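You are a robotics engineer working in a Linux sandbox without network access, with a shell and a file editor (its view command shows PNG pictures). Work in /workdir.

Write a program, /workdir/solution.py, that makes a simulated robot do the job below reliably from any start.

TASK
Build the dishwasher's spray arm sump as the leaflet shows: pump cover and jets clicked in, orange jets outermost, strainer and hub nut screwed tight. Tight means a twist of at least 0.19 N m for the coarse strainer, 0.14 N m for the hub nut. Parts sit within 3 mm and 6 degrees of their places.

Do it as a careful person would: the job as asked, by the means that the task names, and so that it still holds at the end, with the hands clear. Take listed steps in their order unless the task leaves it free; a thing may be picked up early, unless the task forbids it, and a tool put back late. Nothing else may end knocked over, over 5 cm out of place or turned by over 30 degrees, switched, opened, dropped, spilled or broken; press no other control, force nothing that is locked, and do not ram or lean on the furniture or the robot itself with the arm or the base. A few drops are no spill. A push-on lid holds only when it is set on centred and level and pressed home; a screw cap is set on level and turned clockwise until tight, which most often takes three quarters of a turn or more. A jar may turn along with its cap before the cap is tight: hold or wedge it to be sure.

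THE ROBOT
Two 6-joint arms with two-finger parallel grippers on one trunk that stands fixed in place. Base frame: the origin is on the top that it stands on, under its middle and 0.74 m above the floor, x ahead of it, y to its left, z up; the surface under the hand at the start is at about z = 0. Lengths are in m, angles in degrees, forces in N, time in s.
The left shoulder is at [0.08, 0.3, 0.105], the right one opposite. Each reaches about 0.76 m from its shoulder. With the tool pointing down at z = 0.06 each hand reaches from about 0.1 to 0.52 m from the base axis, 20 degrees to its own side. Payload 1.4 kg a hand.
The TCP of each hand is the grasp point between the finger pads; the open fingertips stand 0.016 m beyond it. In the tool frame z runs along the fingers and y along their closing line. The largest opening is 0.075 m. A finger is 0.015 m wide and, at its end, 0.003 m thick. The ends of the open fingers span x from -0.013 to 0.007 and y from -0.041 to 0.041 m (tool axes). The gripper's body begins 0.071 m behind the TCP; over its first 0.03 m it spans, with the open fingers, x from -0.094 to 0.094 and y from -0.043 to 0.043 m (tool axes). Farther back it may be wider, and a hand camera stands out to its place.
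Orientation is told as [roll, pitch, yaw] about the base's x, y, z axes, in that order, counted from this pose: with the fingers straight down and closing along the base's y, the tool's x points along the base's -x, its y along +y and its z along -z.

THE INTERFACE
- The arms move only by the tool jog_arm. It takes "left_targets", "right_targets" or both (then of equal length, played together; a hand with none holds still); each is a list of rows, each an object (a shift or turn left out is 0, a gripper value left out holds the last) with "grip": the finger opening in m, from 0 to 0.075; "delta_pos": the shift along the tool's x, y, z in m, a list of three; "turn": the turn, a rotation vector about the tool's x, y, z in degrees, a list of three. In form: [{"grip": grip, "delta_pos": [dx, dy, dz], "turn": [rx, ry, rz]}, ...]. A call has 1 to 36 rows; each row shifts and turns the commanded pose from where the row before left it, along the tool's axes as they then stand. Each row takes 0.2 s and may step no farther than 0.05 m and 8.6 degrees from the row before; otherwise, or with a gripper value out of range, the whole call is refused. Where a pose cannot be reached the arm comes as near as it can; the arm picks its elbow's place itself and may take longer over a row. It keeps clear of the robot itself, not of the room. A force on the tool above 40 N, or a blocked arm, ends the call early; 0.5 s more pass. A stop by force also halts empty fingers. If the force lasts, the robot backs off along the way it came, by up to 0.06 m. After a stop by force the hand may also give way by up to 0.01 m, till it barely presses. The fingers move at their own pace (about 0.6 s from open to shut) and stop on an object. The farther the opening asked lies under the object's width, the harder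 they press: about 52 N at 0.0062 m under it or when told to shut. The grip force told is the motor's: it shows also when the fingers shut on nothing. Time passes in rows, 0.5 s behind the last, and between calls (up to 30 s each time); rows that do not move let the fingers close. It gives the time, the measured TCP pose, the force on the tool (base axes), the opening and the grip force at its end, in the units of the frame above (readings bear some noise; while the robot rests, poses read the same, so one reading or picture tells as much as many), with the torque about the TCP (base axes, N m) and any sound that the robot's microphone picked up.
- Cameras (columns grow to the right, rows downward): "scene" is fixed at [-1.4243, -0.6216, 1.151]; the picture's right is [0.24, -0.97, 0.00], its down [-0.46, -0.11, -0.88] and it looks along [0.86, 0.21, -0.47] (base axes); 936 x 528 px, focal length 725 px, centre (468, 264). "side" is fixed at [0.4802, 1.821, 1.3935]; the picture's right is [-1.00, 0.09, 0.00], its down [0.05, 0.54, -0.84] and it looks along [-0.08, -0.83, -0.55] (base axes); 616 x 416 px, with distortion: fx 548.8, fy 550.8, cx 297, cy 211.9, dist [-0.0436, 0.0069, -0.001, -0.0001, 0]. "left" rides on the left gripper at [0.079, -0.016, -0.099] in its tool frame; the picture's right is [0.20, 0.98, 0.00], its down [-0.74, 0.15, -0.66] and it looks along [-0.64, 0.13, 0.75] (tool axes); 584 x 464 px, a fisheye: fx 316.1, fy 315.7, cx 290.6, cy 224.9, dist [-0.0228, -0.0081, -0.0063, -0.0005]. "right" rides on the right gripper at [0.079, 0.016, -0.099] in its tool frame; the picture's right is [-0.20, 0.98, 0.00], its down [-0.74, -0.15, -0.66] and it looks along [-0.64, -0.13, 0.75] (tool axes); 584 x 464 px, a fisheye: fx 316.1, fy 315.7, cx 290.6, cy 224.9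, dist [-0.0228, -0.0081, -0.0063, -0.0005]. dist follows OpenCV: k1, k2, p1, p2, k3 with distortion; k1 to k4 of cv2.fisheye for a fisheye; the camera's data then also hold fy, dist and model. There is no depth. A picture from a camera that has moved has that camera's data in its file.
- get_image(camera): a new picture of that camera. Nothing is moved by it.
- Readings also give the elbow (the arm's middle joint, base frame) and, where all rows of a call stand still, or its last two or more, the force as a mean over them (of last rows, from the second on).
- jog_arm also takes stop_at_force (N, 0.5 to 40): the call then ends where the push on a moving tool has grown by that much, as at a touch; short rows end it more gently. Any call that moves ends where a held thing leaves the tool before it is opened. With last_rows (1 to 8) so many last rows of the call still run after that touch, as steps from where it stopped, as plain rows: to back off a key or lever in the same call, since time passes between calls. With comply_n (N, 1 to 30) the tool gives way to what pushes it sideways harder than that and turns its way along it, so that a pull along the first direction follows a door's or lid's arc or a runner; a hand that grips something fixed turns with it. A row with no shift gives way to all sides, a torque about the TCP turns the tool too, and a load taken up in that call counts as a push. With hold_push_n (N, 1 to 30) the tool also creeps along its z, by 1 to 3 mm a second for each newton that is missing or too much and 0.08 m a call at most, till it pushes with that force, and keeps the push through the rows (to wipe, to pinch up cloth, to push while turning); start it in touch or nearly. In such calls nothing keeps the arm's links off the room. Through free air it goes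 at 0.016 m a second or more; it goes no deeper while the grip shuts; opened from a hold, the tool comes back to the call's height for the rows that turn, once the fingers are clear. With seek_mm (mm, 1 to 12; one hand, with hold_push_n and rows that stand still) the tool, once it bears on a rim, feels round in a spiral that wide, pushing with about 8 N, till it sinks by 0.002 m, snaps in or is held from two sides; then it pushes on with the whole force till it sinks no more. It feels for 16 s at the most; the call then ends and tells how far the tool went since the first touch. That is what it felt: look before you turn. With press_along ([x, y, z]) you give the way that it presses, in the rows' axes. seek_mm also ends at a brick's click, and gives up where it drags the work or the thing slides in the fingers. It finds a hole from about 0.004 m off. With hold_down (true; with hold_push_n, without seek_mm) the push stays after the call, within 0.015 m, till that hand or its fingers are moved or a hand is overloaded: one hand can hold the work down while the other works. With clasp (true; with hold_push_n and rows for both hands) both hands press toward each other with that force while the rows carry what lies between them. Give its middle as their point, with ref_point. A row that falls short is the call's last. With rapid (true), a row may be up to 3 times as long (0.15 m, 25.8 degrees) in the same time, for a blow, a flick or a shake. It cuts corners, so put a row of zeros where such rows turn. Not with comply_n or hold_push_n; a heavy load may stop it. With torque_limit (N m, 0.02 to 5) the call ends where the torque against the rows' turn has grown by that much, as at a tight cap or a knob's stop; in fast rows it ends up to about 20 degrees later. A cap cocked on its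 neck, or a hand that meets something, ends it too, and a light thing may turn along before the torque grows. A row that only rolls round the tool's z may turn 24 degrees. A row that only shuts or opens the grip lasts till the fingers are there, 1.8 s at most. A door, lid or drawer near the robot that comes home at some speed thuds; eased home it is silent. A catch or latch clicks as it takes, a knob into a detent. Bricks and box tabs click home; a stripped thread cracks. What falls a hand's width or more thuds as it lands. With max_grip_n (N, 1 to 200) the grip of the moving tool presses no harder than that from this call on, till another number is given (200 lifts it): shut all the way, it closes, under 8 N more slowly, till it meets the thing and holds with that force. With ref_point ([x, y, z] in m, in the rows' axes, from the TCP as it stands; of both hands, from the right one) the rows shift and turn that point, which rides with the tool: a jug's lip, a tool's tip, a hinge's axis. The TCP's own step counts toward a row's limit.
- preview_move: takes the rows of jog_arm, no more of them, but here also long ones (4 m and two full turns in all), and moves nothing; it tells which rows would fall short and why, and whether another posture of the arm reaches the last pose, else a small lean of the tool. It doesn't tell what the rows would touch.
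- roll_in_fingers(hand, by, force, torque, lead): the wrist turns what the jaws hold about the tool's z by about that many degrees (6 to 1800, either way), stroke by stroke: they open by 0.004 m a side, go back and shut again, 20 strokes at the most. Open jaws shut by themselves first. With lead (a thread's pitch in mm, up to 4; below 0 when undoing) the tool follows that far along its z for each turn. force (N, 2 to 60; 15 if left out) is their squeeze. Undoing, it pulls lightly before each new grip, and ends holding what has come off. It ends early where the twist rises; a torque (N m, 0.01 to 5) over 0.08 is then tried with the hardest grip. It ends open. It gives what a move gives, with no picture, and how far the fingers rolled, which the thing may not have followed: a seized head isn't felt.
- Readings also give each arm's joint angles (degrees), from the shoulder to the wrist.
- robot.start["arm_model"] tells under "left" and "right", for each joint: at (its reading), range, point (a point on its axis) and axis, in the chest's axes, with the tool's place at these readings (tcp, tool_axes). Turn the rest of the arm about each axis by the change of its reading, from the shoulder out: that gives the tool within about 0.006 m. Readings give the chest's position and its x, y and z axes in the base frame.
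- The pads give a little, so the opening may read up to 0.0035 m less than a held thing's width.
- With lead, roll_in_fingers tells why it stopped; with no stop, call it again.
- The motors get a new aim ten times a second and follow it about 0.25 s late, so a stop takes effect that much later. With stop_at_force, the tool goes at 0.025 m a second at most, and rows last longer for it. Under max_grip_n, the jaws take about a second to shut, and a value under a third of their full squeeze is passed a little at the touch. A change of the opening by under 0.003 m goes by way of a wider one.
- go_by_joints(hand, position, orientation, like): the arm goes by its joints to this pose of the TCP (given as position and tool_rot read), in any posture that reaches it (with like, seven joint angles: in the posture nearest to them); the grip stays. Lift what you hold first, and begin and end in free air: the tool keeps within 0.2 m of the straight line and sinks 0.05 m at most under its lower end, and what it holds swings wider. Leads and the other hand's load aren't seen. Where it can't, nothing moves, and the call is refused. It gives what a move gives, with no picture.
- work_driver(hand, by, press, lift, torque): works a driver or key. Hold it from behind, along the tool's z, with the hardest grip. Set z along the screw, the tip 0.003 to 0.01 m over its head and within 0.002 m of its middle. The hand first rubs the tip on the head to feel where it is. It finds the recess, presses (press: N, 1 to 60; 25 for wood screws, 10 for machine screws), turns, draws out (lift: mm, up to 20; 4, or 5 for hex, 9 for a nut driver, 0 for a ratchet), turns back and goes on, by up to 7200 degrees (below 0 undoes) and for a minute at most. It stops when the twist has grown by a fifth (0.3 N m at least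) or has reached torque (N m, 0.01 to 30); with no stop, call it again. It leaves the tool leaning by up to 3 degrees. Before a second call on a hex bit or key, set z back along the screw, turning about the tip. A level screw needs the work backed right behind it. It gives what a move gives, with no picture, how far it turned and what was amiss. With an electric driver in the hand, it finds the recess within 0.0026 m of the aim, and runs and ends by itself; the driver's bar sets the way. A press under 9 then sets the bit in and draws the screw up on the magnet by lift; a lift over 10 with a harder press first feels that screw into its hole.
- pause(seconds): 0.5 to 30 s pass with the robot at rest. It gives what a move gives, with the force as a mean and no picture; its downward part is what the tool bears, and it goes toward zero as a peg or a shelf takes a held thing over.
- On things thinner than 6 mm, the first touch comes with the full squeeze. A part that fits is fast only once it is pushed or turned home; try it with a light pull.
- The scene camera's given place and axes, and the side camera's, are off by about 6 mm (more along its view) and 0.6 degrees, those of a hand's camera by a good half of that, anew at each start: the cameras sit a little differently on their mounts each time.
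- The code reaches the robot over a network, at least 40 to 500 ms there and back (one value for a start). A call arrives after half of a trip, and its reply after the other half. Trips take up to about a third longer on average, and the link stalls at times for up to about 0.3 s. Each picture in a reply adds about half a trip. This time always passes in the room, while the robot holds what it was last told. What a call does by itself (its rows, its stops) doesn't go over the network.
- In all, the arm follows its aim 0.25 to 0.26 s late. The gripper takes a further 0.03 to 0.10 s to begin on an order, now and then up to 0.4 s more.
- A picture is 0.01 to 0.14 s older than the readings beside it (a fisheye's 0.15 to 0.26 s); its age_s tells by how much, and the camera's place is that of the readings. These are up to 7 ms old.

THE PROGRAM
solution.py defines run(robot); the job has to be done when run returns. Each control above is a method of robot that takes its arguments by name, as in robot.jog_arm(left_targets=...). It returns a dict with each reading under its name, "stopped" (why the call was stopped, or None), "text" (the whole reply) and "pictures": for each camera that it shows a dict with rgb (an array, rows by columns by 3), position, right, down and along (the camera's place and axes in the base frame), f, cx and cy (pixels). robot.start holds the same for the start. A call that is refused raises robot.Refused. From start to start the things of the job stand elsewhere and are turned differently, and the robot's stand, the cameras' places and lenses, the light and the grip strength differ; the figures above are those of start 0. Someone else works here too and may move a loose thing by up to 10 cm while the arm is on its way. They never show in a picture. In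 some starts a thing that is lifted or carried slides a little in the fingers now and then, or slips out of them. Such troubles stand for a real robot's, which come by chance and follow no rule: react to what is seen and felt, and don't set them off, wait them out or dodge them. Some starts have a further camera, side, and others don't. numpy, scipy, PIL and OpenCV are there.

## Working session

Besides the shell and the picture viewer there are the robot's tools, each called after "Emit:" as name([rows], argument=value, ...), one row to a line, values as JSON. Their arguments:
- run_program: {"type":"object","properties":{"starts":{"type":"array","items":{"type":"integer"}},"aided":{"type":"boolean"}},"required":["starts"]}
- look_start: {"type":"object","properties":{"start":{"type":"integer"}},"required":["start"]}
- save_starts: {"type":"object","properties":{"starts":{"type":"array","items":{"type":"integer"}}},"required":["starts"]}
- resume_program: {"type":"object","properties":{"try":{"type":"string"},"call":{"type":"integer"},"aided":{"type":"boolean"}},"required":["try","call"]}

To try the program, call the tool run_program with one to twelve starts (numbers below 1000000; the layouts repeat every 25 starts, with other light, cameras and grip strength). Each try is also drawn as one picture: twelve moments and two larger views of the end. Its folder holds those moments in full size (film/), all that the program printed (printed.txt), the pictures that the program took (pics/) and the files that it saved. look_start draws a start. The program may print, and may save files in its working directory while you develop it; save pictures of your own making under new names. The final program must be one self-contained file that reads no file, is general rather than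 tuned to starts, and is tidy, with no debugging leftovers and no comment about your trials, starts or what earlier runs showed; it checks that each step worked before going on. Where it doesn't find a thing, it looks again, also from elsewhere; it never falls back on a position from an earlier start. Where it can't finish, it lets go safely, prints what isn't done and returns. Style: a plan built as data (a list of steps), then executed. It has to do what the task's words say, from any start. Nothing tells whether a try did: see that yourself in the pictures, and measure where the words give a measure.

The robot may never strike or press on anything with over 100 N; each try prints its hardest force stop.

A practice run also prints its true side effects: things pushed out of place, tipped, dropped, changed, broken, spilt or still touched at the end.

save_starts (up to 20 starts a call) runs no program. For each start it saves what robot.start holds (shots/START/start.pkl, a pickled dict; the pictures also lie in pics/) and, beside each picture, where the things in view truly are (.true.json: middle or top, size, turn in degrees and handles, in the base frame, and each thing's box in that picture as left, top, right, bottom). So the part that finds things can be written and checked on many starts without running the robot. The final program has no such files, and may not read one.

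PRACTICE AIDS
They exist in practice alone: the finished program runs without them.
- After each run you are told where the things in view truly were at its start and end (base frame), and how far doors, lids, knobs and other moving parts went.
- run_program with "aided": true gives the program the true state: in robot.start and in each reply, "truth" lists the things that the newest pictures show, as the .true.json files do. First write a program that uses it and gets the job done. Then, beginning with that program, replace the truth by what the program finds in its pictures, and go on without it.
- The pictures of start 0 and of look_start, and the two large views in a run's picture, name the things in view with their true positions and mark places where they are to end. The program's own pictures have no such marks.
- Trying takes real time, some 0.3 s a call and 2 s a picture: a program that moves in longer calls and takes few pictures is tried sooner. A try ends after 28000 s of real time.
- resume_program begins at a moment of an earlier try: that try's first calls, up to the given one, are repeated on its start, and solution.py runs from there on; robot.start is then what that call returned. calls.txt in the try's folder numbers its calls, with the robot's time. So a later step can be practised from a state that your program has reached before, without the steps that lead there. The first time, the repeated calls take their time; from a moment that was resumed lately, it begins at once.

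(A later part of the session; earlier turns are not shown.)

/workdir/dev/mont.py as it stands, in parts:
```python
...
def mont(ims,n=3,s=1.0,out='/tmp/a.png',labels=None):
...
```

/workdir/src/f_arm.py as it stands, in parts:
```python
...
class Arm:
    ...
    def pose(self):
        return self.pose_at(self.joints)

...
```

```bash
cd /workdir; cat src/d_matching.py src/e_chain.py
```

```text
from b_shapes import *  # DEV


# ---------------------------------------------------------------- pictures

class Lens:
    """The fisheye of a hand camera."""

    def __init__(self, picture):
        self.focal = np.array([picture["f"], picture.get("fy", picture["f"])])
        self.centre = np.array([picture["cx"], picture["cy"]])
        self.terms = np.append(np.array(picture.get("dist", [0] * 4))[3::-1], 1)

    def project(self, points):
        off_axis = np.hypot(points[..., 0], points[..., 1]) + 1e-12
        angle = np.arctan2(off_axis, points[..., 2])
        bent = np.minimum(angle, 1.3)
        radius = angle * np.polyval(self.terms, bent * bent)
        return self.centre + self.focal * points[..., :2] * (radius / off_axis)[..., None]

    def rays(self, pixels):
        flat = (np.asarray(pixels, float) - self.centre) / self.focal
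        radius = angle = np.hypot(flat[..., 0], flat[..., 1]) + 1e-12
        for _ in range(8):
            angle = radius / np.polyval(self.terms, angle * angle)
        sideways = flat * (np.sin(angle) / radius)[..., None]
        return np.concatenate([sideways, np.cos(angle)[..., None]], axis=-1)


def camera_pose(picture):
    axes = np.array([picture["right"], picture["down"], picture["along"]], float).T
    return frame(picture["position"], Rotation.from_matrix(axes).as_matrix())


def sample(image, pixels):
    return cv2.remap(image, pixels.astype(np.float32), None, cv2.INTER_LINEAR,
                     borderMode=cv2.BORDER_REPLICATE)


class View:
    """A picture, the pose of its camera, and the mask of the pixels that show the room."""

    def __init__(self, picture):
        self.lens, self.pose = Lens(picture), camera_pose(picture)
        self.rgb = np.asarray(picture["rgb"])
        self.colour = cv2.GaussianBlur(self.rgb.astype(np.float32), (0, 0), 0.7)
        red, green, blue = np.log(self.colour + 10).transpose(2, 0, 1)
        self.tone = np.dstack([(red + green + blue) / 3, red - green, green - blue])
        rows, columns = np.indices(red.shape)
        off_centre = np.hypot(columns - self.lens.centre[0], rows - self.lens.centre[1])
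        self.free = off_centre < self.lens.focal[0] * 0.96
        self.free[:3] = self.free[-3:] = self.free[:, :3] = self.free[:, -3:] = False

    @property
    def eye(self):
        return self.pose[:3, 3]

    def project(self, points):
        return self.lens.project(carry(inverse(self.pose), points))

    def rays(self, pixels):
        return self.lens.rays(pixels) @ self.pose[:3, :3].T

    def at_height(self, pixels, z):
        rays = self.rays(pixels)
        return self.eye + rays * ((z - self.eye[2]) / np.minimum(rays[..., 2:], -0.02))

    def shows(self, pixels):
        limits = np.array(self.free.shape[::-1]) - 1
        columns, rows = np.moveaxis(np.clip(np.rint(pixels), 0, limits).astype(int), -1, 0)
        return self.free[rows, columns]

    def visible(self, shape, pose, others=()):
        """The shape's edges that this view shows, in the shape's frame."""
        eye = carry(inverse(pose), self.eye)
        edges = shape.edges(eye)
        points = carry(pose, edges.point)
        keep = self.shows(self.project(points))
        keep[keep] = ~shape.hides(edges.point[keep], eye)
        for other, other_pose in others:
            into = inverse(other_pose)
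            keep[keep] = ~other.hides(carry(into, points[keep]), carry(into, self.eye), 0.0003)
        return Edges(*(column[keep] for column in edges))

    def trace(self, edges, pose):
        """Pixels of the edges and their outward normals in the picture."""
        pixels, ahead, outside = self.project(carry(pose, [
            edges.point, edges.point + 1e-4 * edges.tangent, edges.point + 1e-4 * edges.outward]))
        normals = unit((ahead - pixels)[:, ::-1] * [1, -1])
        return pixels, normals * np.sign(((outside - pixels) * normals).sum(1, keepdims=True))

    def find(self, pixels, normals, paint, reach):
        """For each edge point, how far out along its normal the edge shows, and how clearly."""
        steps = np.arange(-np.ceil(2 * reach) - 5, np.ceil(2 * reach) + 6) / 2
        track = pixels[:, None] + steps[:, None] * normals[:, None]
        aside = normals[:, None, ::-1] * [1, -1]
        tone, colour = (sum(sample(image, track + k * aside) for k in (-1, 0, 1)) / 3
                        for image in (self.tone, self.colour))
        drop = contrast(tone[:, :-4] - tone[:, 4:], paint[:, None])
        peak = np.zeros(drop.shape, bool)
        peak[:, 1:-1] = (drop[:, 1:-1] >= drop[:, :-2]) & (drop[:, 1:-1] > drop[:, 2:])
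        clarity = np.where(peak & (drop > 0.035), drop / (np.abs(drop) + 0.12), 0)
        best = (clarity * np.exp(-(steps[2:-2] / reach) ** 2)).argmax(1)
        index = np.arange(len(best))
        change = colour[:, :-4] - colour[:, 4:]
        slope = (change * unit(change[index, best])[:, None]).sum(2)
        near = np.clip(best[:, None] + np.arange(-2, 3), 1, slope.shape[1] - 2)
        top = near[index, slope[index[:, None], near].argmax(1)]
        before, middle, after = (slope[index, top + k] for k in (-1, 0, 1))
        fraction = np.clip((after - before) / np.maximum(4 * middle - 2 * (before + after), 1e-6),
                           -0.5, 0.5)
        return steps[top + 2] + fraction / 2, clarity[index, best]


def contrast(change, paint):
    """How much a change of tone looks like stepping from the paint off its edge."""
    return np.where(paint.any(-1), (change * paint).sum(-1), 0.8 * np.abs(change).max(-1))


# ---------------------------------------------------------------- matching models with pictures

Match = namedtuple("Match", "pose support count spread")


def freedom(pivot, shift, turn, axes=np.eye(3)):
    """The ways in which a pose may be off, as twists of one standard deviation each."""
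    shifts = np.broadcast_to(shift, 3)[:, None] * axes.T
    turns = np.radians(np.broadcast_to(turn, 3))[:, None] * axes.T
    return np.block([[shifts, np.zeros((3, 3))], [np.cross(pivot, turns), turns]])


def screw(twist):
    """The motion that a twist (shift at the origin, turn in radians) makes."""
    angle = np.linalg.norm(twist[3:]) + 1e-9
    cross = np.cross(np.eye(3), twist[3:] / angle)
    bend = (np.eye(3) + (1 - np.cos(angle)) / angle * cross
            + (1 - np.sin(angle) / angle) * cross @ cross)
    return frame(bend @ twist[:3], spin(np.degrees(twist[3:])))


def pixel_motion(view, points, ways):
    """How the pixels of these points move with each of the twists."""
    motion = ways[:, None, :3] + np.cross(ways[:, None, 3:], points)
    return (view.project(points + 0.01 * motion) - view.project(points)) / 0.01


def refine(views, shape, pose, ways, others=(), reaches=(6, 4, 3, 2, 1.5, 1.5), start=None):
    """Draws a shape onto the edges that the views show, within the given ways."""
    amounts = np.zeros(len(ways)) if start is None else start.copy()
    found = total = 0
    for reach in reaches:
        now = screw(amounts @ ways) @ pose
        slopes, offsets, clarities = [np.zeros((0, len(ways)))], [[]], [[]]
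        for view in views:
            edges = view.visible(shape, now, others)
            if len(edges.point):
                pixels, normals = view.trace(edges, now)
                offset, clarity = view.find(pixels, normals, edges.paint, reach)
                motion = pixel_motion(view, carry(now, edges.point), ways)
                slopes.append((motion * normals).sum(2).T)
                offsets.append(offset)
                clarities.append(clarity)
        slope, offset, clarity = map(np.concatenate, (slopes, offsets, clarities))
        step, left = np.zeros(len(ways)), offset
        for _ in range(4):
            weight = clarity / (1 + (left / (0.45 * reach)) ** 2) ** 2 / (0.6 * reach) ** 2
            stiffness = slope.T @ (slope * weight[:, None]) + np.eye(len(ways))
            step = np.linalg.solve(stiffness, slope.T @ (weight * offset) - amounts)
            left = offset - slope @ step
        amounts += step
        found, total = (np.minimum(2 * clarity, 1) * np.exp(-left ** 2 / 2)).sum(), len(left)
    spread = np.linalg.cholesky(np.linalg.inv(stiffness)).T @ ways
    return Match(screw(amounts @ ways) @ pose, found / max(total, 1), found, spread)


def search(view, shape, pose, ways, others=(), keep=4):
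    """Like refine, but for a first guess that may be many pixels off."""
    edges = view.visible(shape, pose, others)
    if len(edges.point) < 10:
        return Match(pose, 0, 0, ways)
    edges = Edges(*(column[::len(column) // 300 + 1] for column in edges))
    pixels, normals = view.trace(edges, pose)
    motion = pixel_motion(view, carry(pose, edges.point), ways)
    across = (motion * normals).sum(2)
    sizes, axes = np.linalg.eigh(across @ across.T / len(pixels))
    random = np.random.default_rng(0)
    amounts = np.zeros((1, len(ways)))
    for scatter, blur, count, survivors in ((99, 4, 1500, 30), (4, 2.5, 1200, 30), (2, 1.5, 900, 30)):
        widths = np.minimum(1.2, scatter / np.sqrt(np.maximum(sizes, 1e-9)))
        noise = random.normal(size=(count, len(ways))) * widths @ axes.T
        amounts = np.vstack([amounts, amounts[np.arange(count) % len(amounts)] + noise])
        moved = pixels + np.tensordot(amounts, motion, 1)
        tone = cv2.GaussianBlur(view.tone, (0, 0), blur)
        change = sample(tone, moved - blur * normals) - sample(tone, moved + blur * normals)
        drop = contrast(change, edges.paint) * view.shows(moved)
        score = (drop / (np.abs(drop) + 0.15)).sum(1) - 0.5 * (amounts ** 2).sum(1)
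        amounts = distinct(amounts[np.argsort(-score)[:300]], across, blur / 2, survivors)
    matches = [refine([view], shape, pose, ways, others, (4, 3, 2, 1.5, 1.5), start)
               for start in distinct(amounts, across, 3, keep)]
    return max(matches, key=lambda match: match.count)


def distinct(amounts, across, apart, count):
    """The first few guesses that differ from each other by more than so many pixels."""
    looks, chosen = amounts @ across, []
    while len(amounts) and len(chosen) < count:
        chosen.append(amounts[0])
        far = np.sqrt(((looks - looks[0]) ** 2).mean(1)) > apart
        amounts, looks = amounts[far], looks[far]
    return np.array(chosen)
from d_matching import *  # DEV


# ---------------------------------------------------------------- kinematics

JOINTS = [0, 1, 3, 4, 5, 6]
FINGERS_DOWN = np.diag([-1.0, 1, -1])


def tool_reading(reply, side):
    turn = Rotation.from_euler("xyz", reply[side + "_tool_rot"], degrees=True)
    return frame(reply[side + "_position"], turn.as_matrix() @ FINGERS_DOWN)


def pointing_down(position, yaw=0, lean=(0, 0, 0)):
    return frame(position, spin(lean) @ spin(Z * yaw) @ FINGERS_DOWN)


class Chain:
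    """An arm's joints. Angles are in degrees."""

    def __init__(self, model, chest):
        self.home = np.array(model["at"])[JOINTS]
        self.low, self.high = np.array(model["range"])[JOINTS].T
        self.points = np.array(model["point"])[JOINTS] + chest
        self.axes = unit(np.array(model["axis"])[JOINTS])
        axes = Rotation.from_matrix(np.array(model["tool_axes"]).T).as_matrix()
        self.tool = frame(np.add(model["tcp"], chest), axes)

    def posture(self, joints):
        """The tool's pose, and a point on each joint's axis with its direction."""
        rotation, shift = np.eye(3), np.zeros(3)
        points, axes = np.empty((2, 6, 3))
        for i, angle in enumerate(joints - self.home):
            points[i], axes[i] = rotation @ self.points[i] + shift, rotation @ self.axes[i]
            rotation = rotation @ spin(self.axes[i] * angle)
            shift = points[i] - rotation @ self.points[i]
        return frame(shift, rotation) @ self.tool, points, axes

    def pose(self, joints):
        return self.posture(joints)[0]

    def twists(self, joints, point=np.zeros(3)):
        """For each joint, how the point moves and the tool turns with one radian of it."""
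        _, points, axes = self.posture(joints)
        return np.hstack([np.cross(axes, point - points), axes])

    def solve(self, goal, near, margin=0):
        """Joints for a pose, and by how much they miss it."""
        joints, weights = np.array(near, float), np.array([1, 1, 1, 0.1, 0.1, 0.1])
        low, high = self.low + margin, self.high - margin
        for _ in range(30):
            pose, points, axes = self.posture(joints)
            turn = cv2.Rodrigues(goal[:3, :3] @ pose[:3, :3].T)[0].ravel()
            miss = np.append(goal[:3, 3] - pose[:3, 3], turn) * weights
            slopes = np.hstack([np.cross(axes, pose[:3, 3] - points), axes]) * weights
            pull = slopes @ miss
            slopes[((joints <= low) & (pull < 0)) | ((joints >= high) & (pull > 0))] = 0
            step = np.degrees(np.linalg.solve(slopes @ slopes.T + 1e-5 * np.eye(6), slopes @ miss))
            if np.abs(step).max() < 0.002:
                break
            joints = np.clip(joints + step * min(1, 30 / np.abs(step).max()), low, high)
        return joints, np.linalg.norm(miss)

    def guess(self, goal):
        """Rough joints for a pose: facing it, elbow up, the wrist rolled to its heading."""
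        facing = bearing(goal[:3, 3] - self.points[0])
        joints = np.array([facing * self.axes[0, 2], 20, 75, 80, 90, 0])
        roll = wrap(bearing(goal[:3, 1]) - 90 - facing) * np.sign(self.axes[5, 2])
        return np.clip(joints + [0, 0, 0, 0, 0, roll], self.low, self.high)
```

```bash
cd /workdir; cat src/f_arm.py src/g_parts.py src/devlog.py dev/t1.py
```

```text
from c_gripper import *  # DEV
from e_chain import *  # DEV
import devlog  # DEV


class Trouble(Exception):
    """A step has not worked."""


class Drift:
    """A Kalman filter for how far the hand truly lies from where its motors read it.

    The error is a twist, made up of the arm's mounting and, for each joint, an offset, a wave over
    its travel, a sag, its backlash and a remainder that is forgotten as the joint moves on.
    """

    MOUNTING = [0.003] * 3 + [np.radians(0.4)] * 3
    PER_JOINT = np.radians([1.2, 0.7, 0.7, 0.5, 0.1, 0.22])

    def __init__(self, chain, joints):
        self.chain, self.joints, self.play = chain, joints, np.zeros(6)
        spread = np.append(self.MOUNTING, np.repeat(self.PER_JOINT, 6))
        self.state, self.covariance = np.zeros(len(spread)), np.diag(spread ** 2)
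        self.state[-12:-6] = np.radians([-0.12, 0, 0, -0.08, -0.12, -0.08])

    def effects(self, joints, play):
        pose, points, axes = self.chain.posture(joints)
        twists = np.hstack([np.cross(points, axes), axes]).T
        lever = np.cross(points[4] - points, -Z)
        angles = np.radians(joints)
        terms = (1, np.sin(angles), np.cos(angles), (lever * axes).sum(1) / 0.3, play, 1)
        return np.hstack([np.eye(6)] + [twists * term for term in terms])

    def error(self, joints, play=None):
        return screw(self.effects(joints, self.play if play is None else play) @ self.state)

    def ways(self):
        effects = self.effects(self.joints, self.play)
        floor = freedom(self.chain.pose(self.joints)[:3, 3], 0.0007, 0.15)
        return np.linalg.cholesky(effects @ self.covariance @ effects.T + floor.T @ floor).T

    def moved(self, joints):
        change, self.joints = joints - self.joints, joints
        self.play = np.clip(self.play + change / 0.15, -1, 1)
        kept = np.ones(len(self.state))
        kept[-6:] = np.exp(-(np.abs(change) + 0.3 * np.abs(change).max() + 0.2) / 20)
        self.state *= kept
        self.covariance *= np.outer(kept, kept)
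        self.covariance += np.diag(1 - kept ** 2) * self.PER_JOINT[-1] ** 2

    def observe(self, error, ways):
        turn = np.radians(spin_of(error))
        twist = np.append(error[:3, 3] - np.cross(turn, error[:3, 3]) / 2, turn)
        effects = self.effects(self.joints, self.play)
        spread = effects @ self.covariance @ effects.T + ways.T @ ways
        gain = np.linalg.solve(spread, effects @ self.covariance).T
        self.state += gain @ (twist - effects @ self.state)
        self.covariance -= gain @ spread @ gain.T
        self.covariance = (self.covariance + self.covariance.T) / 2


class Arm:
    """Moves one arm to true poses, making up for its joints' friction and its readings' error."""

    ROW_SHIFT, ROW_TURN, ROWS = 0.045, 8.0, 36

    def __init__(self, robot, side):
        self.robot, self.side = robot, side
        self.chain = Chain(robot.start["arm_model"][side], robot.start["chest position"])
        self.joints = self.chain.home
        self.drift = Drift(self.chain, self.joints)
        self.read(robot.start)
        self.aim, self.way = self.joints.copy(), np.zeros(6)
        self.friction = np.array([0.45, 1.0, 0.9, 0.9, 0.7, 1.0])
        self.given_mount = inverse(self.chain.tool) @ camera_pose(robot.start["pictures"][side])
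        self.mount = self.given_mount
        self.held = self.in_hand = None

    # -- what the arm knows about itself

    def read(self, reply):
        self.note(tool_reading(reply, self.side), np.array(reply[self.side + "_joint angles"])[JOINTS])
        self.opening = reply[self.side + "_gripper_width"]
        self.squeeze = reply[self.side + "_grip_force"]
        self.force = np.array(reply.get(self.side + "_mean force", reply[self.side + "_contact_force"]))
        self.torque = np.array(reply[self.side + "_wrist_torque"])
        self.reply = reply

    def note(self, read_pose, near):
        self.joints = self.chain.solve(read_pose, near, margin=-3)[0]
        self.drift.moved(self.joints)

    def pose_at(self, joints):
        return self.drift.error(joints) @ self.chain.pose(joints)

    @property
    def pose(self):
        return self.pose_at(self.joints)

    def solve(self, goal, near=None, play=None, margin=2):
        """Joint readings at which the hand truly is at the goal, and the miss."""
        joints = self.chain.guess(goal) if near is None else near
        for _ in range(2):
            read_goal = inverse(self.drift.error(joints, play)) @ goal
            joints, miss = self.chain.solve(read_goal, joints, margin)
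        return joints, miss

    def picture(self):
        """A new view, placed where the camera is believed to be, with the gripper masked."""
        picture = self.robot.get_image(camera=self.side)["pictures"][self.side]
        view = View(picture)
        self.note(view.pose @ inverse(self.given_mount), self.joints)
        view.pose = self.pose @ self.mount
        cover_up(view, [carry(self.pose, piece) for piece in gripper_pieces(self.opening)])
        return view

    def find_mount(self, picture):
        """Finds how the camera sits on the hand, from the fingers' outline."""
        view = View(picture)
        view.pose = self.given_mount
        match = search(view, finger_shape(self.opening), np.eye(4), freedom(view.eye, 0.004, 0.3))
        if match.support > 0.55:
            self.mount = inverse(match.pose) @ self.given_mount
        return match.support > 0.55

    # -- moving

    def send(self, aims, grip=None, rest=0, **options):
        """Commands a run of joint aims, at least one row for each."""
        rows, pose = [], self.chain.pose(self.aim)
        for aim in aims:
            start, end = pose, self.chain.pose(aim)
            distance, angle = gap(start, end)
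            count = int(max(distance / self.ROW_SHIFT, angle / self.ROW_TURN)) + 1
            for index in range(count):
                before, pose = pose, between(start, end, (index + 1) / count)
                step = inverse(before) @ pose
                rows.append({"delta_pos": step[:3, 3].tolist(), "turn": spin_of(step).tolist()})
            self.aim = np.array(aim)
        rows += [{} for _ in range(rest)]
        if grip is not None:
            rows[0]["grip"] = float(np.clip(grip, 0, OPEN))
        for first in range(0, len(rows), self.ROWS):
            targets = {self.side + "_targets": rows[first:first + self.ROWS]}
            self.read(self.robot.jog_arm(**targets, **options))
            devlog.call(self, options)  # DEV
            if self.reply["stopped"]:
                self.lost_aim()
                return False
        return True

    def lost_aim(self):
        """After the robot has moved by itself, the command is best taken to be the reading."""
        self.aim, self.way = self.joints.copy(), np.zeros(6)

    def glide(self, path, grip=None, rest=1, free=True, **options):
        """Leads the joints through a path, each pulled ahead by as much as its friction takes."""
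        aims, last, before = [], self.joints, self.way
        anchor, aim = self.joints, self.aim
        for joints in path:
            moving = np.abs(joints - anchor) > 0.06
            self.way = np.where(moving, np.sign(joints - anchor), self.way)
            anchor = np.where(moving, joints, anchor)
            aim = np.where(moving, joints + self.way * self.friction, aim)
            aims.append(np.clip(aim, self.chain.low + 0.1, self.chain.high - 0.1))
        if not self.send(aims, grip, rest, **options):
            return False
        if free:
            short = path[-1] - self.joints
            slid = (np.abs(self.joints - last) > 0.3) & (np.abs(short) < 2)
            reversed_ = slid & (self.way * before < 0) & (np.abs(path[-1] - last) < 10)
            self.friction = np.clip(self.friction + 0.15 * short * self.way * reversed_, 0.2, 2)
            self.aim = np.where(slid, self.joints + self.way * self.friction, self.aim)
        return True

    def line(self, goal, step=0.02, start=None):
        """Joints along the straight way to a goal."""
        joints = self.joints if start is None else start
        origin = self.pose_at(joints)
        distance, angle = gap(origin, goal)
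        count = int(max(distance / step, angle / 6)) + 1
        path = []
        for index in range(count):
            joints = self.solve(between(origin, goal, (index + 1) / count), joints)[0]
            path.append(joints)
        return path

    def move(self, goal, step=0.02, **options):
        return self.glide(self.line(goal, step), **options)

    def settle(self, goal, point=np.zeros(3), within=0.0005, tries=6):
        """Creeps until a point of the hand is, seen from above, where the goal has it."""
        weights = np.array([1, 1, 0.4, 0.025, 0.025, 0.015])
        for attempt in range(tries + 1):
            pose = self.pose
            place = carry(pose, point)
            error = np.append(carry(goal, point) - place, np.radians(spin_of(goal @ inverse(pose))))
            if np.linalg.norm(error * weights) < 2 * within and np.hypot(*error[:2]) < within:
                return True
            if attempt == tries:
                return False
            slopes = self.chain.twists(self.joints, place) * weights
            step, turned = self.best_step(slopes, error * weights)
            start, self.way = self.joints, np.where(turned, np.sign(step), self.way)
            aim = np.where(turned, start + step + self.way * self.friction, self.aim + step)
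            self.send([np.clip(aim, self.chain.low + 0.1, self.chain.high - 0.1)], rest=1)

    def best_step(self, slopes, error):
        """A joint step that mends the error and turns few joints back through their friction."""
        best = None
        for choice in range(64):
            used = (choice >> np.arange(6)) & 1 == 1
            part = slopes * used[:, None]
            step = np.linalg.solve(part @ part.T + 2e-5 * np.eye(6), part @ error)
            turned = used & (step * self.way <= 0)
            levers = np.linalg.norm(slopes, axis=1)
            doubt = np.radians(np.where(turned, 0.15, 0.05) * used) * levers
            cost = ((error - step @ slopes) ** 2).sum() + (doubt ** 2).sum()
            if best is None or cost < best[0]:
                best = cost, np.degrees(step), turned
        return best[1:]

    def grip(self, opening, force=200):
        self.send([], opening, rest=1, max_grip_n=force)
from b_shapes import *  # DEV


# ---------------------------------------------------------------- the sump and its parts

# The sump's frame has its origin on the table under the tub's middle, y along the board.
BOARD, RIM, FLOOR = 18, 75, 22
PUMP, VALVE_SEAT, WELL, POST = (5.3, -68.3), (-39.7, -3.1), (-9.7, 74.3), (32.4, 0.1)
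SHOULDER, STUD = 110.5, 144


def tub_shape():
    shape = Shape().solid((-80, -125, BOARD), (80, 125, FLOOR)).solid((-88, -75, BOARD), (-80, 75, 26))
    outer, inner = rectangle(79.7, 124.9), rectangle(76.7, 121.9)
    for index, side in enumerate((-Y, X, Y, -X)):
        ends, trim = (index, (index + 1) % 4), 6 * np.cross(Z, side)
        for corners, z, faces, paint, crease in (
                (outer, RIM, (Z, side), GREY, LIGHT), (inner, RIM, (Z, -side), LIGHT, LIGHT),
                (outer, BOARD, (side, -Z), GREY, None)):
            start, end = (np.append(corners[i], z) for i in ends)
            shape.line(start + trim, end - trim, *faces, paint, crease)
        wall = np.array([(*outer[ends[0]], BOARD), (*inner[ends[1]], RIM)])
        shape.solid(wall.min(0), wall.max(0))
    for at, z, radius, bore in ((PUMP, 36.1, 23.8, 20.3), (VALVE_SEAT, 43.1, 11.1, 6),
                                (WELL, 51.2, 33.25, 29.95)):
        shape.circle(radius, z, LIGHT, at).hole(bore, z, at)
        shape.tubes.append(np.array([*at, bore, radius, FLOOR, z]) * MM)
    shape.circle(1.7, 39.8, LIGHT, PUMP)
    return shape.lathe([(16, FLOOR), (16, SHOULDER), (8, SHOULDER), (8, STUD)], EITHER, POST, crease=LIGHT)


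def board_shape():
    shape = Shape().prism(rectangle(149.5, 384, (-58.3, 19.7)), 0, BOARD, EITHER, step=8, foot=False)
    return shape.solid((-208, -364, -10), (92, 404, BOARD))


def jet_shape(paint):
    return Shape().lathe([(7.7, 8), (7.7, 18.4), (5.8, 22)], paint)
import numpy as np,pickle,time,os,cv2
F=None;N=[0];V=[]
def f():
    global F
    if F is None: F=open('dev.txt','w',buffering=1)
    return F
def fmt(a):
    if isinstance(a,(np.ndarray,list,tuple)):
        try: return '['+' '.join('%.1f'%x for x in np.ravel(a))+']'
        except Exception: return str(a)
    if isinstance(a,(float,np.floating)): return '%.2f'%a
    return str(a)
def say(*a): f().write(' '.join(fmt(x) for x in a)+'\n')
def call(arm,opt):
    N[0]+=1;r=arm.reply
    extra=[l for l in r['text'].split('\n') if not l.startswith(('left','right','chest','time','head','truth'))]
    say('    c%d'%N[0],arm.side[0],'t%.0f'%r['time'],arm.pose[:3,3]*1000,'w%.1f'%(arm.opening*1000),'g%.0f'%arm.squeeze,'F',arm.force,'Tz %.2f'%arm.torque[2],'lag',arm.aim-arm.joints,opt or '',' | '.join(extra)[:300])
def view(v,tag,**k):
    N[0]+=1;os.makedirs('v',exist_ok=True)
    d=dict(tag=tag,pose=v.pose,free=np.packbits(v.free),png=cv2.imencode('.png',v.rgb)[1],lens=(v.lens.focal,v.lens.centre,v.lens.terms),**k)
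    pickle.dump(d,open('v/%04d.pkl'%N[0],'wb'));return N[0]
import sys;sys.path.insert(0,'/workdir/src')
from f_arm import *
from g_parts import *
from devlog import say
JIG=frame((.4309,-.1597,0))
def scene():
    m=[(tub_shape(),JIG),(board_shape(),JIG)]
    m+=[(jet_shape(ORANGE if y==-.403 else BLUE),frame((x,y,.022))) for x in(.265,.323) for y in(-.355,-.403,-.451)]
    return Group(m)
SC=scene()
def look(a,tag='',others=()):
    v=a.picture();w=a.drift.ways()*1.5;before=a.pose
    m=search(v,SC,np.eye(4),w,others,keep=2)
    ok=m.support>.35 and m.count>60
    if ok: a.drift.observe(inverse(m.pose)@before@inverse(a.chain.pose(a.joints)),m.spread)
    v.pose=a.pose@a.mount
    n=devlog.view(v,tag,tool=a.pose,opening=a.opening,truth=a.reply.get('truth'))
    say('look',n,tag,m.support,m.count,'moved',(a.pose-before)[:3,3]*1000,spin_of(a.pose@inverse(before)),'resid',(inverse(m.pose)@before-a.pose)[:3,3]*1000)
    return v
def grasp(p,yaw,lean=0): return pointing_down(p,yaw)@frame((0,0,0),spin(Y*-lean))@frame((0,0,-TIP))
def jgo(a,G,**k):
    q,miss=a.solve(G)
    if miss>.001: say('MISS',miss*1000,G[:3,3])
    n=int(max(np.abs(q-a.joints).max()/6,gap(a.pose,G)[0]/.035))+1
    a.glide([a.joints+(q-a.joints)*(i+1)/n for i in range(n)],**k)
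def truth(a,name):
    r=a.robot.get_image(camera=a.side);devlog.N[0]+=1
    say('TRUTH',[(t['name'],t['centre'],t['tilt'],t['yaw']) for t in r['truth'] if name in t['name']] if isinstance(r['truth'],list) else r['truth'])
def cycle(a,name,p,yaw1,q,yaw2,w,force,hover,depth,lean=0):
    p=np.array(p)*MM;q=np.array(q)*MM;say('=====',name);tip=Z*TIP
    G=grasp(p,yaw1,lean)
    jgo(a,grasp([*p[:2],.13],yaw1,lean),grip=w,max_grip_n=200);look(a,name+' above')
    a.move(shifted(G,Z*.03));look(a,name+' near')
    a.move(shifted(G,Z*.012),.005);a.settle(shifted(G,Z*.012),tip);look(a,name+' pre')
    a.move(G,.004);a.settle(G,tip);look(a,name+' at');a.grip(0,force);look(a,name+' gripped');say('err',(carry(a.pose,tip)-p)*1000)
    a.move(shifted(G,Z*.02),.005,free=False);look(a,name+' lifted')
    a.move(grasp([*p[:2],.135],yaw1,lean));look(a,name+' up')
    G=grasp(q,yaw2,lean)
    jgo(a,grasp([.33,-.25,.14],yaw2,lean));look(a,name+' via')
    jgo(a,grasp([*q[:2],.12],yaw2,lean));look(a,name+' over')
    H=shifted(G,Z*hover*MM)
    a.move(shifted(H,Z*.012));look(a,name+' h1')
    for i in range(2): a.move(H,.004);ok=a.settle(H,tip,.0004);look(a,name+' h2');say(ok,'err',(carry(a.pose,tip)-carry(H,tip))*1000)
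    a.settle(H,tip,.0004)
    for dz in np.arange(hover-4,-depth,-4.):
        a.glide(a.line(shifted(G,Z*dz*MM),.002),free=False);say('dz',dz,(carry(a.pose,tip)-q)*1000)
    look(a,name+' down');truth(a,name)
    a.move(shifted(a.pose,Z*.001),free=False)
    a.grip(a.opening+.008);look(a,name+' open')
    a.move(shifted(a.pose,Z*.03),.006);look(a,name+' left');truth(a,name)
    a.move(grasp([*q[:2],.13],yaw2,lean));look(a,name+' left2')
    jgo(a,grasp([.33,-.25,.14],yaw2,lean))
def run(robot):
    a=Arm(robot,'right');say(a.find_mount(robot.start['pictures']['right']),a.mount[:3,3]*1000)
    a.move(pointing_down([.19,-.6,.15],0,[0,-5,0]))
    jgo(a,pointing_down([.28,-.42,.15]));look(a)
    jgo(a,pointing_down([.34,-.25,.15]));look(a)
    cycle(a,'valve',(323,-500,41),-40,(391.2,-162.8,44),90,.036,15,26,10)
    cycle(a,'impeller',(432,-427,34),0,(436.2,-228,40),-60,.03,15,24,10)
    jgo(a,grasp([.25,-.25,.13],0))
    cycle(a,'cover',(188,-217,12),90,(436.2,-228,36),-90,.075,25,28,28)
```

```bash
cd /workdir; cat dev/fit.py dev/ld.py dev/mont.py dev/loc5.py dev/sump1.py dev/expl.py; ls /tmp/*.pkl; ls runs/007_start1 runs/007_start1/* | head -80
```

```text
"""offline: fit model sizes and per-view poses to pictures"""
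import sys;sys.path.insert(0,'/workdir/src')
from ld import *
from d_matching import *
def vis_mask(view,shape,pose,others=()):
    eye=carry(inverse(pose),view.eye);e=shape.edges(eye);pts=carry(pose,e.point)
    keep=view.shows(view.project(pts))&~shape.hides(e.point,eye)
    for o,op in others: keep&=~o.hides(carry(inverse(op),pts),carry(inverse(op),view.eye),.0003)
    return e,keep,eye
def bundle(build,P,free,items,reaches=(4,3,2,2,1.5,1.5),sig=3.,verbose=True):
    """items: dict(view,pose,ways,arg[,others,group]); poses of a group share their amounts"""
    P=dict(P);P0=dict(P);n=len(free);off={};N=n
    for i,it in enumerate(items):
        g=it.setdefault('group',('own',i))
        if g not in off: off[g]=N;N+=len(it['ways'])
    am=np.zeros(N)
    for reach in reaches:
        cache={};Js=[];os_=[];cs=[]
        for it in items:
            a=it.get('arg');o=off[it['group']];k=len(it['ways'])
            if a not in cache: cache[a]=[build(P,a)]+[build({**P,f:P[f]+1e-3},a) for f in free]
            sh=cache[a];now=screw(am[o:o+k]@it['ways'])@it['pose'];v=it['view'];it['now']=now
            e,keep,eye=vis_mask(v,sh[0],now,it.get('others',()))
            it['n']=keep.sum()
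            if not keep.any(): continue
            ek=Edges(*(c[keep] for c in e));px,nr=v.trace(ek,now);of,cl=v.find(px,nr,ek.paint,reach)
            J=np.zeros((len(px),N));J[:,o:o+k]=(pixel_motion(v,carry(now,ek.point),it['ways'])*nr).sum(2).T
            for j in range(n):
                e2=sh[1+j].edges(eye)
                if len(e2.point)==len(e.point): J[:,j]=((v.project(carry(now,e2.point[keep]))-px)*nr).sum(1)/1e-3*sig
            Js.append(J);os_.append(of);cs.append(cl);it['sup']=(np.minimum(2*cl,1)*np.exp(-of**2/2)).mean()
        J,of,cl=map(np.concatenate,(Js,os_,cs));left=of
        for _ in range(4):
            w=cl/(1+(left/(.45*reach))**2)**2/(.6*reach)**2
            H=J.T@(J*w[:,None])+np.eye(N);st=np.linalg.solve(H,J.T@(w*of)-am);left=of-J@st
        am+=st
        for j,f in enumerate(free): P[f]=P0[f]+am[j]*sig
    sd=np.sqrt(np.diag(np.linalg.inv(H)))
    for it in items:
        o=off[it['group']];it['am']=am[o:o+len(it['ways'])];it['now']=screw(it['am']@it['ways'])@it['pose']
    if verbose: print(' '.join('%s=%.2f(%.2f)'%(f,P[f],sd[j]*sig) for j,f in enumerate(free)));print('support',np.round([it.get('sup',0) for it in items],2).tolist()[:70])
    return P
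def draw(view,things,s=2,box=None,gamma=1,others=(),mask=False):
    im=view.rgb[...,::-1].copy()
    if gamma!=1: im=(255*(im/255.)**gamma).astype(np.uint8)
    if mask: im[~view.free]=im[~view.free]//2+np.array([60,0,60],np.uint8)
    im=cv2.resize(im,None,fx=s,fy=s,interpolation=cv2.INTER_CUBIC)
    for shape,pose in things:
        e=view.visible(shape,pose,others)
        if not len(e.point): continue
        px,nr=view.trace(e,pose);of,cl=view.find(px,nr,e.paint,1.5)
        for p,o,c in zip(px,of,cl):
            cv2.circle(im,tuple(int(round(((q+.5)*s-.5)*16)) for q in p),18,(0,255,0) if c>.2 and abs(o)<1 else (0,0,255),-1,cv2.LINE_AA,4)
    if box is not None:
        x0,y0,x1,y1=[int(max(0,b)*s) for b in box];im=im[y0:y1,x0:x1]
    return np.ascontiguousarray(im)
DOWN=np.diag([-1.,1,-1])
def tool(r,h): return frame(r[h+'_position'],Rotation.from_euler('xyz',r[h+'_tool_rot'],degrees=True).as_matrix()@DOWN)
from c_gripper import *
def mount_of(pic,r,h):
    v=View(pic);v.pose=inverse(tool(r,h))@v.pose
    m=search(v,finger_shape(r[h+'_gripper_width']),np.eye(4),freedom(v.eye,.004,.3))
    return inverse(m.pose)@v.pose
def views(n,start):
    st,S=shots(n);s0=pickle.load(open(f'/workdir/shots/{start}/start.pkl','rb'))
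    M={h:mount_of(s0['pictures'][h],s0,h) for h in('left','right')}
    for s in S:
        h=s['h']
        if h not in M: continue
        v=View(s['pic']);s['tool']=tool(s['r'],h);v.pose=s['tool']@M[h];s['mount']=M[h]
        cover_up(v,[carry(s['tool'],p) for p in gripper_pieces(s['r'][h+'_gripper_width'])]);s['view']=v
    return S
def lv(n,i):
    d=pickle.load(open((run(n) if isinstance(n,int) else n)+'/v/%04d.pkl'%i,'rb'));f,c,t=d['lens']
    v=View(dict(rgb=cv2.imdecode(d['png'],1),f=f[0],fy=f[1],cx=c[0],cy=c[1],dist=t[:4][::-1],position=[0,0,0],right=X,down=Y,along=Z))
    v.pose=d['pose'];v.free=np.unpackbits(d['free'])[:v.free.size].reshape(v.free.shape)>0;v.d=d;return v
def crop(v,p,r=60,s=3,things=(),gamma=1):
    u=v.project(np.array(p)) if len(p)==3 else np.array(p);u=np.clip(u,r,[584-r,464-r])
    return draw(v,things,s,(u[0]-r,u[1]-r,u[0]+r,u[1]+r),gamma)
import sys;sys.path.insert(0,'/workdir/dev')
import pickle,glob,numpy as np,cv2
from mont import mont
np.set_printoptions(precision=1,suppress=True,linewidth=170)
def run(n): return sorted(glob.glob('/workdir/runs/%03d_*'%n))[0]
def shots(n):
    st,log=pickle.load(open(run(n)+'/log.pkl','rb'))
    return st,[dict(h=l[1],tag=l[2],pic=l[3]['pictures'][l[1]],truth=l[3].get('truth'),cmd=l[4],r=l[5]) for l in log if l[0]=='shot']
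bgr=lambda s:np.ascontiguousarray(s['pic']['rgb'][...,::-1])
import cv2,numpy as np,sys
def mont(ims,n=3,s=1.0,out='/tmp/a.png',labels=None):
    ims=[cv2.imread(i) if isinstance(i,str) else i for i in ims]
    ims=[cv2.resize(i,None,fx=s,fy=s,interpolation=cv2.INTER_AREA if s<1 else cv2.INTER_CUBIC) if s!=1 else i.copy() for i in ims]
    h=max(i.shape[0] for i in ims);w=max(i.shape[1] for i in ims)
    m=(len(ims)+n-1)//n;C=np.zeros((m*h,n*w,3),np.uint8)
    for k,i in enumerate(ims):
        if labels: cv2.putText(i,str(labels[k]),(4,16),0,0.5,(0,255,255),1)
        C[k//n*h:k//n*h+i.shape[0],k%n*w:k%n*w+i.shape[1]]=i
    cv2.imwrite(out,C)
if __name__=='__main__':
    mont(sys.argv[3:],int(sys.argv[1]),float(sys.argv[2]),labels=[a.split('/')[-1] for a in sys.argv[3:]])
from fit import *
from t1 import SC
S=views(5,9)
for i,s in enumerate(S):
    if s['tag'][0]=='j' and i%6: s['sup']=0;continue
    v=s['view'];m=search(v,SC,np.eye(4),freedom(v.eye,.007,2.),keep=3);s['sup']=m.count;s['raw']=v.pose.copy();v.pose=inverse(m.pose)@v.pose
pickle.dump([dict(view=s['view'],sup=s['sup'],h=s['h'],raw=s.get('raw')) for s in S],open('/tmp/loc5.pkl','wb'))
from fit import *
P=dict(tx=432,ty=-160,hx=79,hy=125,wall=3,top=72,floor=22,px=436,py=-232,pz=34,pro=24,pri=21,vx=391,vy=-165,vz=41,vro=10,vri=5,fx=421,fy=-88,fz=46,fro=31,fri=28,ox=463,oy=-160,osz=108,osr=13,otr=7,otz=144,
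 bx0=223,bx1=523,by0=-521,by1=241,jr=7,jz=41,jtr=5,hr=10,hz=30,wro=16,wri=8,vr=10,vlow=42,sz=41,sr=2,cx=345,cz=26,cy0=-235,cy1=-85)
def build(P,_):
    g=type('g',(),P);s=Shape()
    c=3
    for (a,b,n) in [((-1,-1),(1,-1),-Y),((1,-1),(1,1),X),((1,1),(-1,1),Y),((-1,1),(-1,-1),-X)]:
        d=unit(np.r_[np.subtract(b,a),0])*6
        p=lambda q,w,z:np.array([g.tx+q[0]*(g.hx-w),g.ty+q[1]*(g.hy-w),z])
        s.line(p(a,0,g.top)+d,p(b,0,g.top)-d,Z,n,GREY,LIGHT)
        s.line(p(a,g.wall,g.top)+d,p(b,g.wall,g.top)-d,Z,-n,LIGHT,LIGHT)
        s.line(p(a,0,18)+d,p(b,0,18)-d,n,-Z,GREY)
        s.solid(np.minimum(p(a,0,18),p(b,g.wall,g.top)),np.maximum(p(a,0,18),p(b,g.wall,g.top)))
    s.solid((g.tx-g.hx,g.ty-g.hy,18),(g.tx+g.hx,g.ty+g.hy,g.floor))
    for x,y,z,ro,ri in((g.px,g.py,g.pz,g.pro,g.pri),(g.vx,g.vy,g.vz,g.vro,g.vri),(g.fx,g.fy,g.fz,g.fro,g.fri)):
        s.circle(ro,z,LIGHT,(x,y)).hole(ri,z,(x,y));s.tubes.append(np.array([x,y,ri,ro,g.floor,z])*MM)
    s.lathe([(g.osr,60),(g.osr,g.osz),(g.otr,g.osz),(g.otr,g.otz)],EITHER,(g.ox,g.oy),crease=LIGHT)
    s.tubes.append(np.array([g.ox,g.oy,0,g.osr,g.floor,61])*MM)
    s.circle(g.sr,g.sz,LIGHT,(g.px,g.py))
    s.prism([(g.bx0,g.by0),(g.bx1,g.by0),(g.bx1,g.by1),(g.bx0,g.by1)],0,18,EITHER,LIGHT,8,False)
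    s.solid((g.cx,g.cy0,18),(g.cx+8,g.cy1,g.cz))
    for x in(265,323):
        for y in(-355,-403,-451):
            s.lathe([(g.jr,g.hz),(g.jr,g.jz),(g.jtr,44)],ORANGE if y==-403 else BLUE,(x,y))
            s.hole(1.5,44,(x,y))
    s.lathe([(g.wro,26),(g.wro,30)],WHITE,(263,-498),g.wri).hole(g.wri,30,(263,-498),WHITE,None)
    s.lathe([(g.vr,g.vlow),(g.vr,49.5)],RED,(323,-500))
    return s
if __name__=='__main__':
    S=views(5,9);S=[s for i,s in enumerate(S) if s['h']=='right' and (s['tag']=='v' or i%6==2 and s['tag'][0]=='j')]
    V=[s['view'] for s in S]
    s0=pickle.load(open('../shots/1/start.pkl','rb'));M=mount_of(s0['pictures']['right'],s0,'right')
    L=pickle.load(open(run(4)+'/log.pkl','rb'));nom=None
    for h,r in L[1:15]:
        v=View(r['pictures']['right'])
        if nom is None: nom=inverse(tool(s0,'right'))@camera_pose(s0['pictures']['right'])
        t=v.pose@inverse(nom);v.pose=t@M;cover_up(v,[carry(t,p) for p in gripper_pieces(.075)]);V.append(v)
    items=[];sh=build(P,0)
    for v in V:
        w=freedom(v.eye,.007,2.);m=search(v,sh,np.eye(4),w)
        items.append(dict(view=v,pose=m.pose,ways=w*2))
    free=[k for k in P if k not in('floor','hr','cx','cz','cy0','cy1')]
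    for k in range(2):
        P=bundle(build,P,free,items,(6,5,4,3,3,2,2,1.5,1.5),verbose=k==1);sh=build(P,0)
        for it in items:
            m=search(it['view'],sh,np.eye(4),it['ways']/2);m2=refine([it['view']],sh,it['now'],it['ways']/2,reaches=(1.5,))
            it['pose']=m.pose if m.count>m2.count else it['now']
    pickle.dump((P,[(it['view'],it['now']) for it in items]),open('/tmp/sump.pkl','wb'))
    mont([draw(items[i]['view'],[(sh,items[i]['now'])],1.35,(0,0,584,380),mask=True) for i in(2,12,23,31)],2)
from base import *
class X:
    def __init__(s,robot):
        s.robot=robot;s.log=[];r=robot.start
        s.cmd={h:pose(r,h) for h in('left','right')};s.last={h:r for h in s.cmd}
        s.k={h:Kin(r['arm_model'][h],np.array(r['chest position'])) for h in s.cmd}
        s.start={k:v for k,v in r.items() if k!='pictures'}
    def go(s,h,G,grip=None,still=2,step=.03,**k):
        rr=rows(s.cmd[h],G,grip=grip,step=step)+[{}]*still
        for i in range(0,len(rr),36): r=s.robot.jog_arm(**{h+'_targets':rr[i:i+36]},**k)
        s.cmd[h]=G;s.last[h]=r
        if r['stopped']: print('STOP',r['stopped'])
        s.log.append(('go',h,G,{k:v for k,v in r.items() if k!='pictures'}))
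        return r
    def shot(s,h,tag=''):
        r=s.robot.get_image(camera=h)
        s.log.append(('shot',h,tag,dict(r),s.cmd.get(h),{k:v for k,v in s.last.get(h,{}).items() if k!='pictures'}));return r
    def save(s): pickle.dump((s.start,s.log),open('log.pkl','wb'))
/tmp/loc5.pkl
/tmp/sump.pkl
runs/007_start1/calls.txt
runs/007_start1/dev.txt
runs/007_start1/film.png
runs/007_start1/printed.txt
runs/007_start1/solution.py

runs/007_start1:
calls.txt
dev.txt
film
film.png
pics
printed.txt
solution.py
v

runs/007_start1/film:
00_0s.png
01_17s.png
02_37s.png
03_56s.png
04_74s.png
05_91s.png
06_110s.png
07_130s.png
08_155s.png
09_185s.png
10_219s.png
11_256s.png

runs/007_start1/pics:
000_left.json
000_left.png
000_right.json
000_right.png
000_scene.json
000_scene.png
000_side.json
000_side.png
003_right.json
003_right.png
006_right.json
006_right.png
008_right.json
008_right.png
010_right.json
010_right.png
013_right.json
013_right.png
019_right.json
019_right.png
021_right.json
021_right.png
024_right.json
024_right.png
026_right.json
026_right.png
029_right.json
029_right.png
031_right.json
031_right.png
033_right.json
033_right.png
038_right.json
038_right.png
047_right.json
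047_right.png
063_right.json
063_right.png
064_right.json
064_right.png
068_right.json
068_right.png
070_right.json
070_right.png
071_right.json
071_right.png
074_right.json
074_right.png
078_right.json
```

View /workdir/start0/pics/000_side.png

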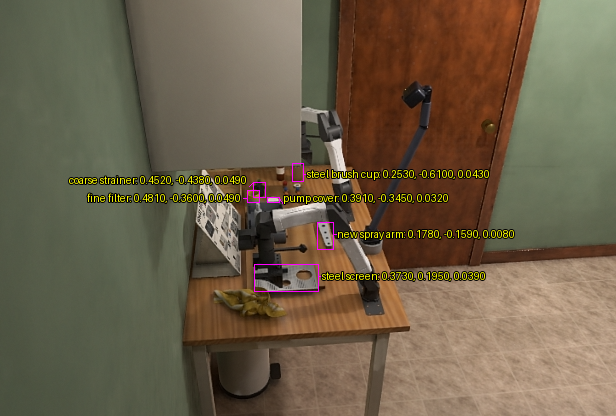

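View /workdir/start0/pics/000_scene.png

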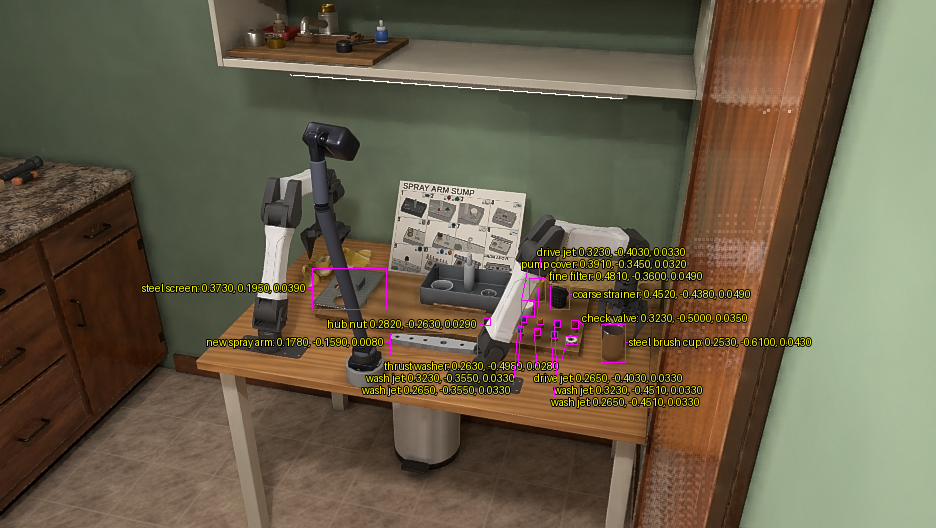

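```bash
cd /workdir/dev; cat > /tmp/s1.py <<'E'
from fit import *
S=pickle.load(open('/tmp/loc5.pkl','rb'))
for i in range(48,len(S)): print(i,S[i]['h'],round(S[i]['sup']),S[i]['view'].eye*1000,S[i]['view'].pose[:3,2])
mont([S[i]['view'].rgb[...,::-1] for i in range(53,59)],3,1,labels=list(range(53,59)))
E
PYTHONPATH=. python /tmp/s1.py
```

```text
Traceback (most recent call last):
  File "/tmp/s1.py", line 1, in <module>
    from fit import *
  File "/workdir/dev/fit.py", line 3, in <module>
    from ld import *
  File "/workdir/dev/ld.py", line 2, in <module>
    import pickle,glob,numpy as np,cv2
ModuleNotFoundError: No module named 'cv2'
```

View /tmp/a.png

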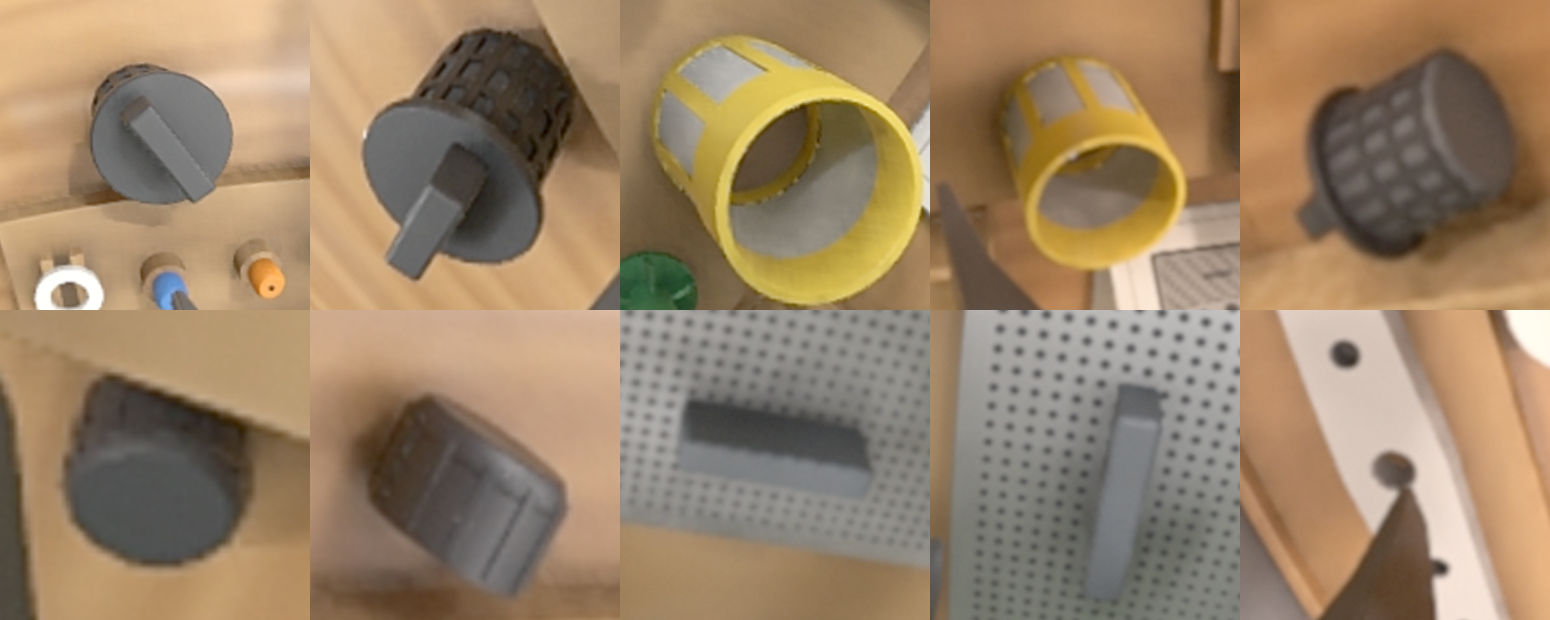

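```bash
cd /workdir/dev; echo $PYTHONPATH; cat > /workdir/dev/py <<'E'
#!/bin/bash
cd /workdir/dev; PYTHONPATH=$PYTHONPATH:/workdir/dev:/workdir/src exec python "$@"
E
chmod +x py; ./py /tmp/s1.py
```

```text
48 right 177 [ 351.  -344.9  188.3] [-0.1 -0.7 -0.7]
49 right 152 [ 383.6 -350.1  216. ] [ 0.3 -0.6 -0.7]
50 right 620 [ 243.5 -308.5  235.1] [ 0.6 -0.2 -0.8]
51 right 525 [218.9 -78.4 232.6] [ 0.7 -0.1 -0.7]
52 right 481 [249.7 -28.  223.3] [ 0.7 -0.1 -0.7]
53 left 80 [279.7 189.9 241.6] [ 0.7  0.1 -0.7]
54 left 82 [221.7 191.7 220.4] [ 0.7  0.1 -0.7]
55 left 112 [346.9 282.8 214.8] [ 0.2 -0.7 -0.7]
56 left 46 [315.9 156.1 184.4] [ 0.7  0.1 -0.7]
57 left 73 [250.4 290.6 193.5] [ 0.5 -0.5 -0.7]
58 left 306 [239.  181.9 224.9] [ 0.7 -0.2 -0.7]
59 left 450 [309.4 258.3 161.5] [ 0.2 -1.  -0.1]
60 left 447 [309.6 258.2 161.4] [ 0.2 -1.  -0.1]
61 left 433 [309.7 257.4 161.3] [ 0.2 -1.  -0.2]
62 left 97 [214.2  65.2 167.9] [ 0.2 -0.6 -0.8]
63 left 109 [214.1  67.2 166.6] [ 0.2 -0.6 -0.8]
64 left 138 [214.2  67.7 166.2] [ 0.2 -0.6 -0.8]
65 left 170 [214.1  67.3 165.6] [ 0.2 -0.6 -0.8]
66 left 182 [213.3  65.5 163.8] [ 0.3 -0.6 -0.8]
```

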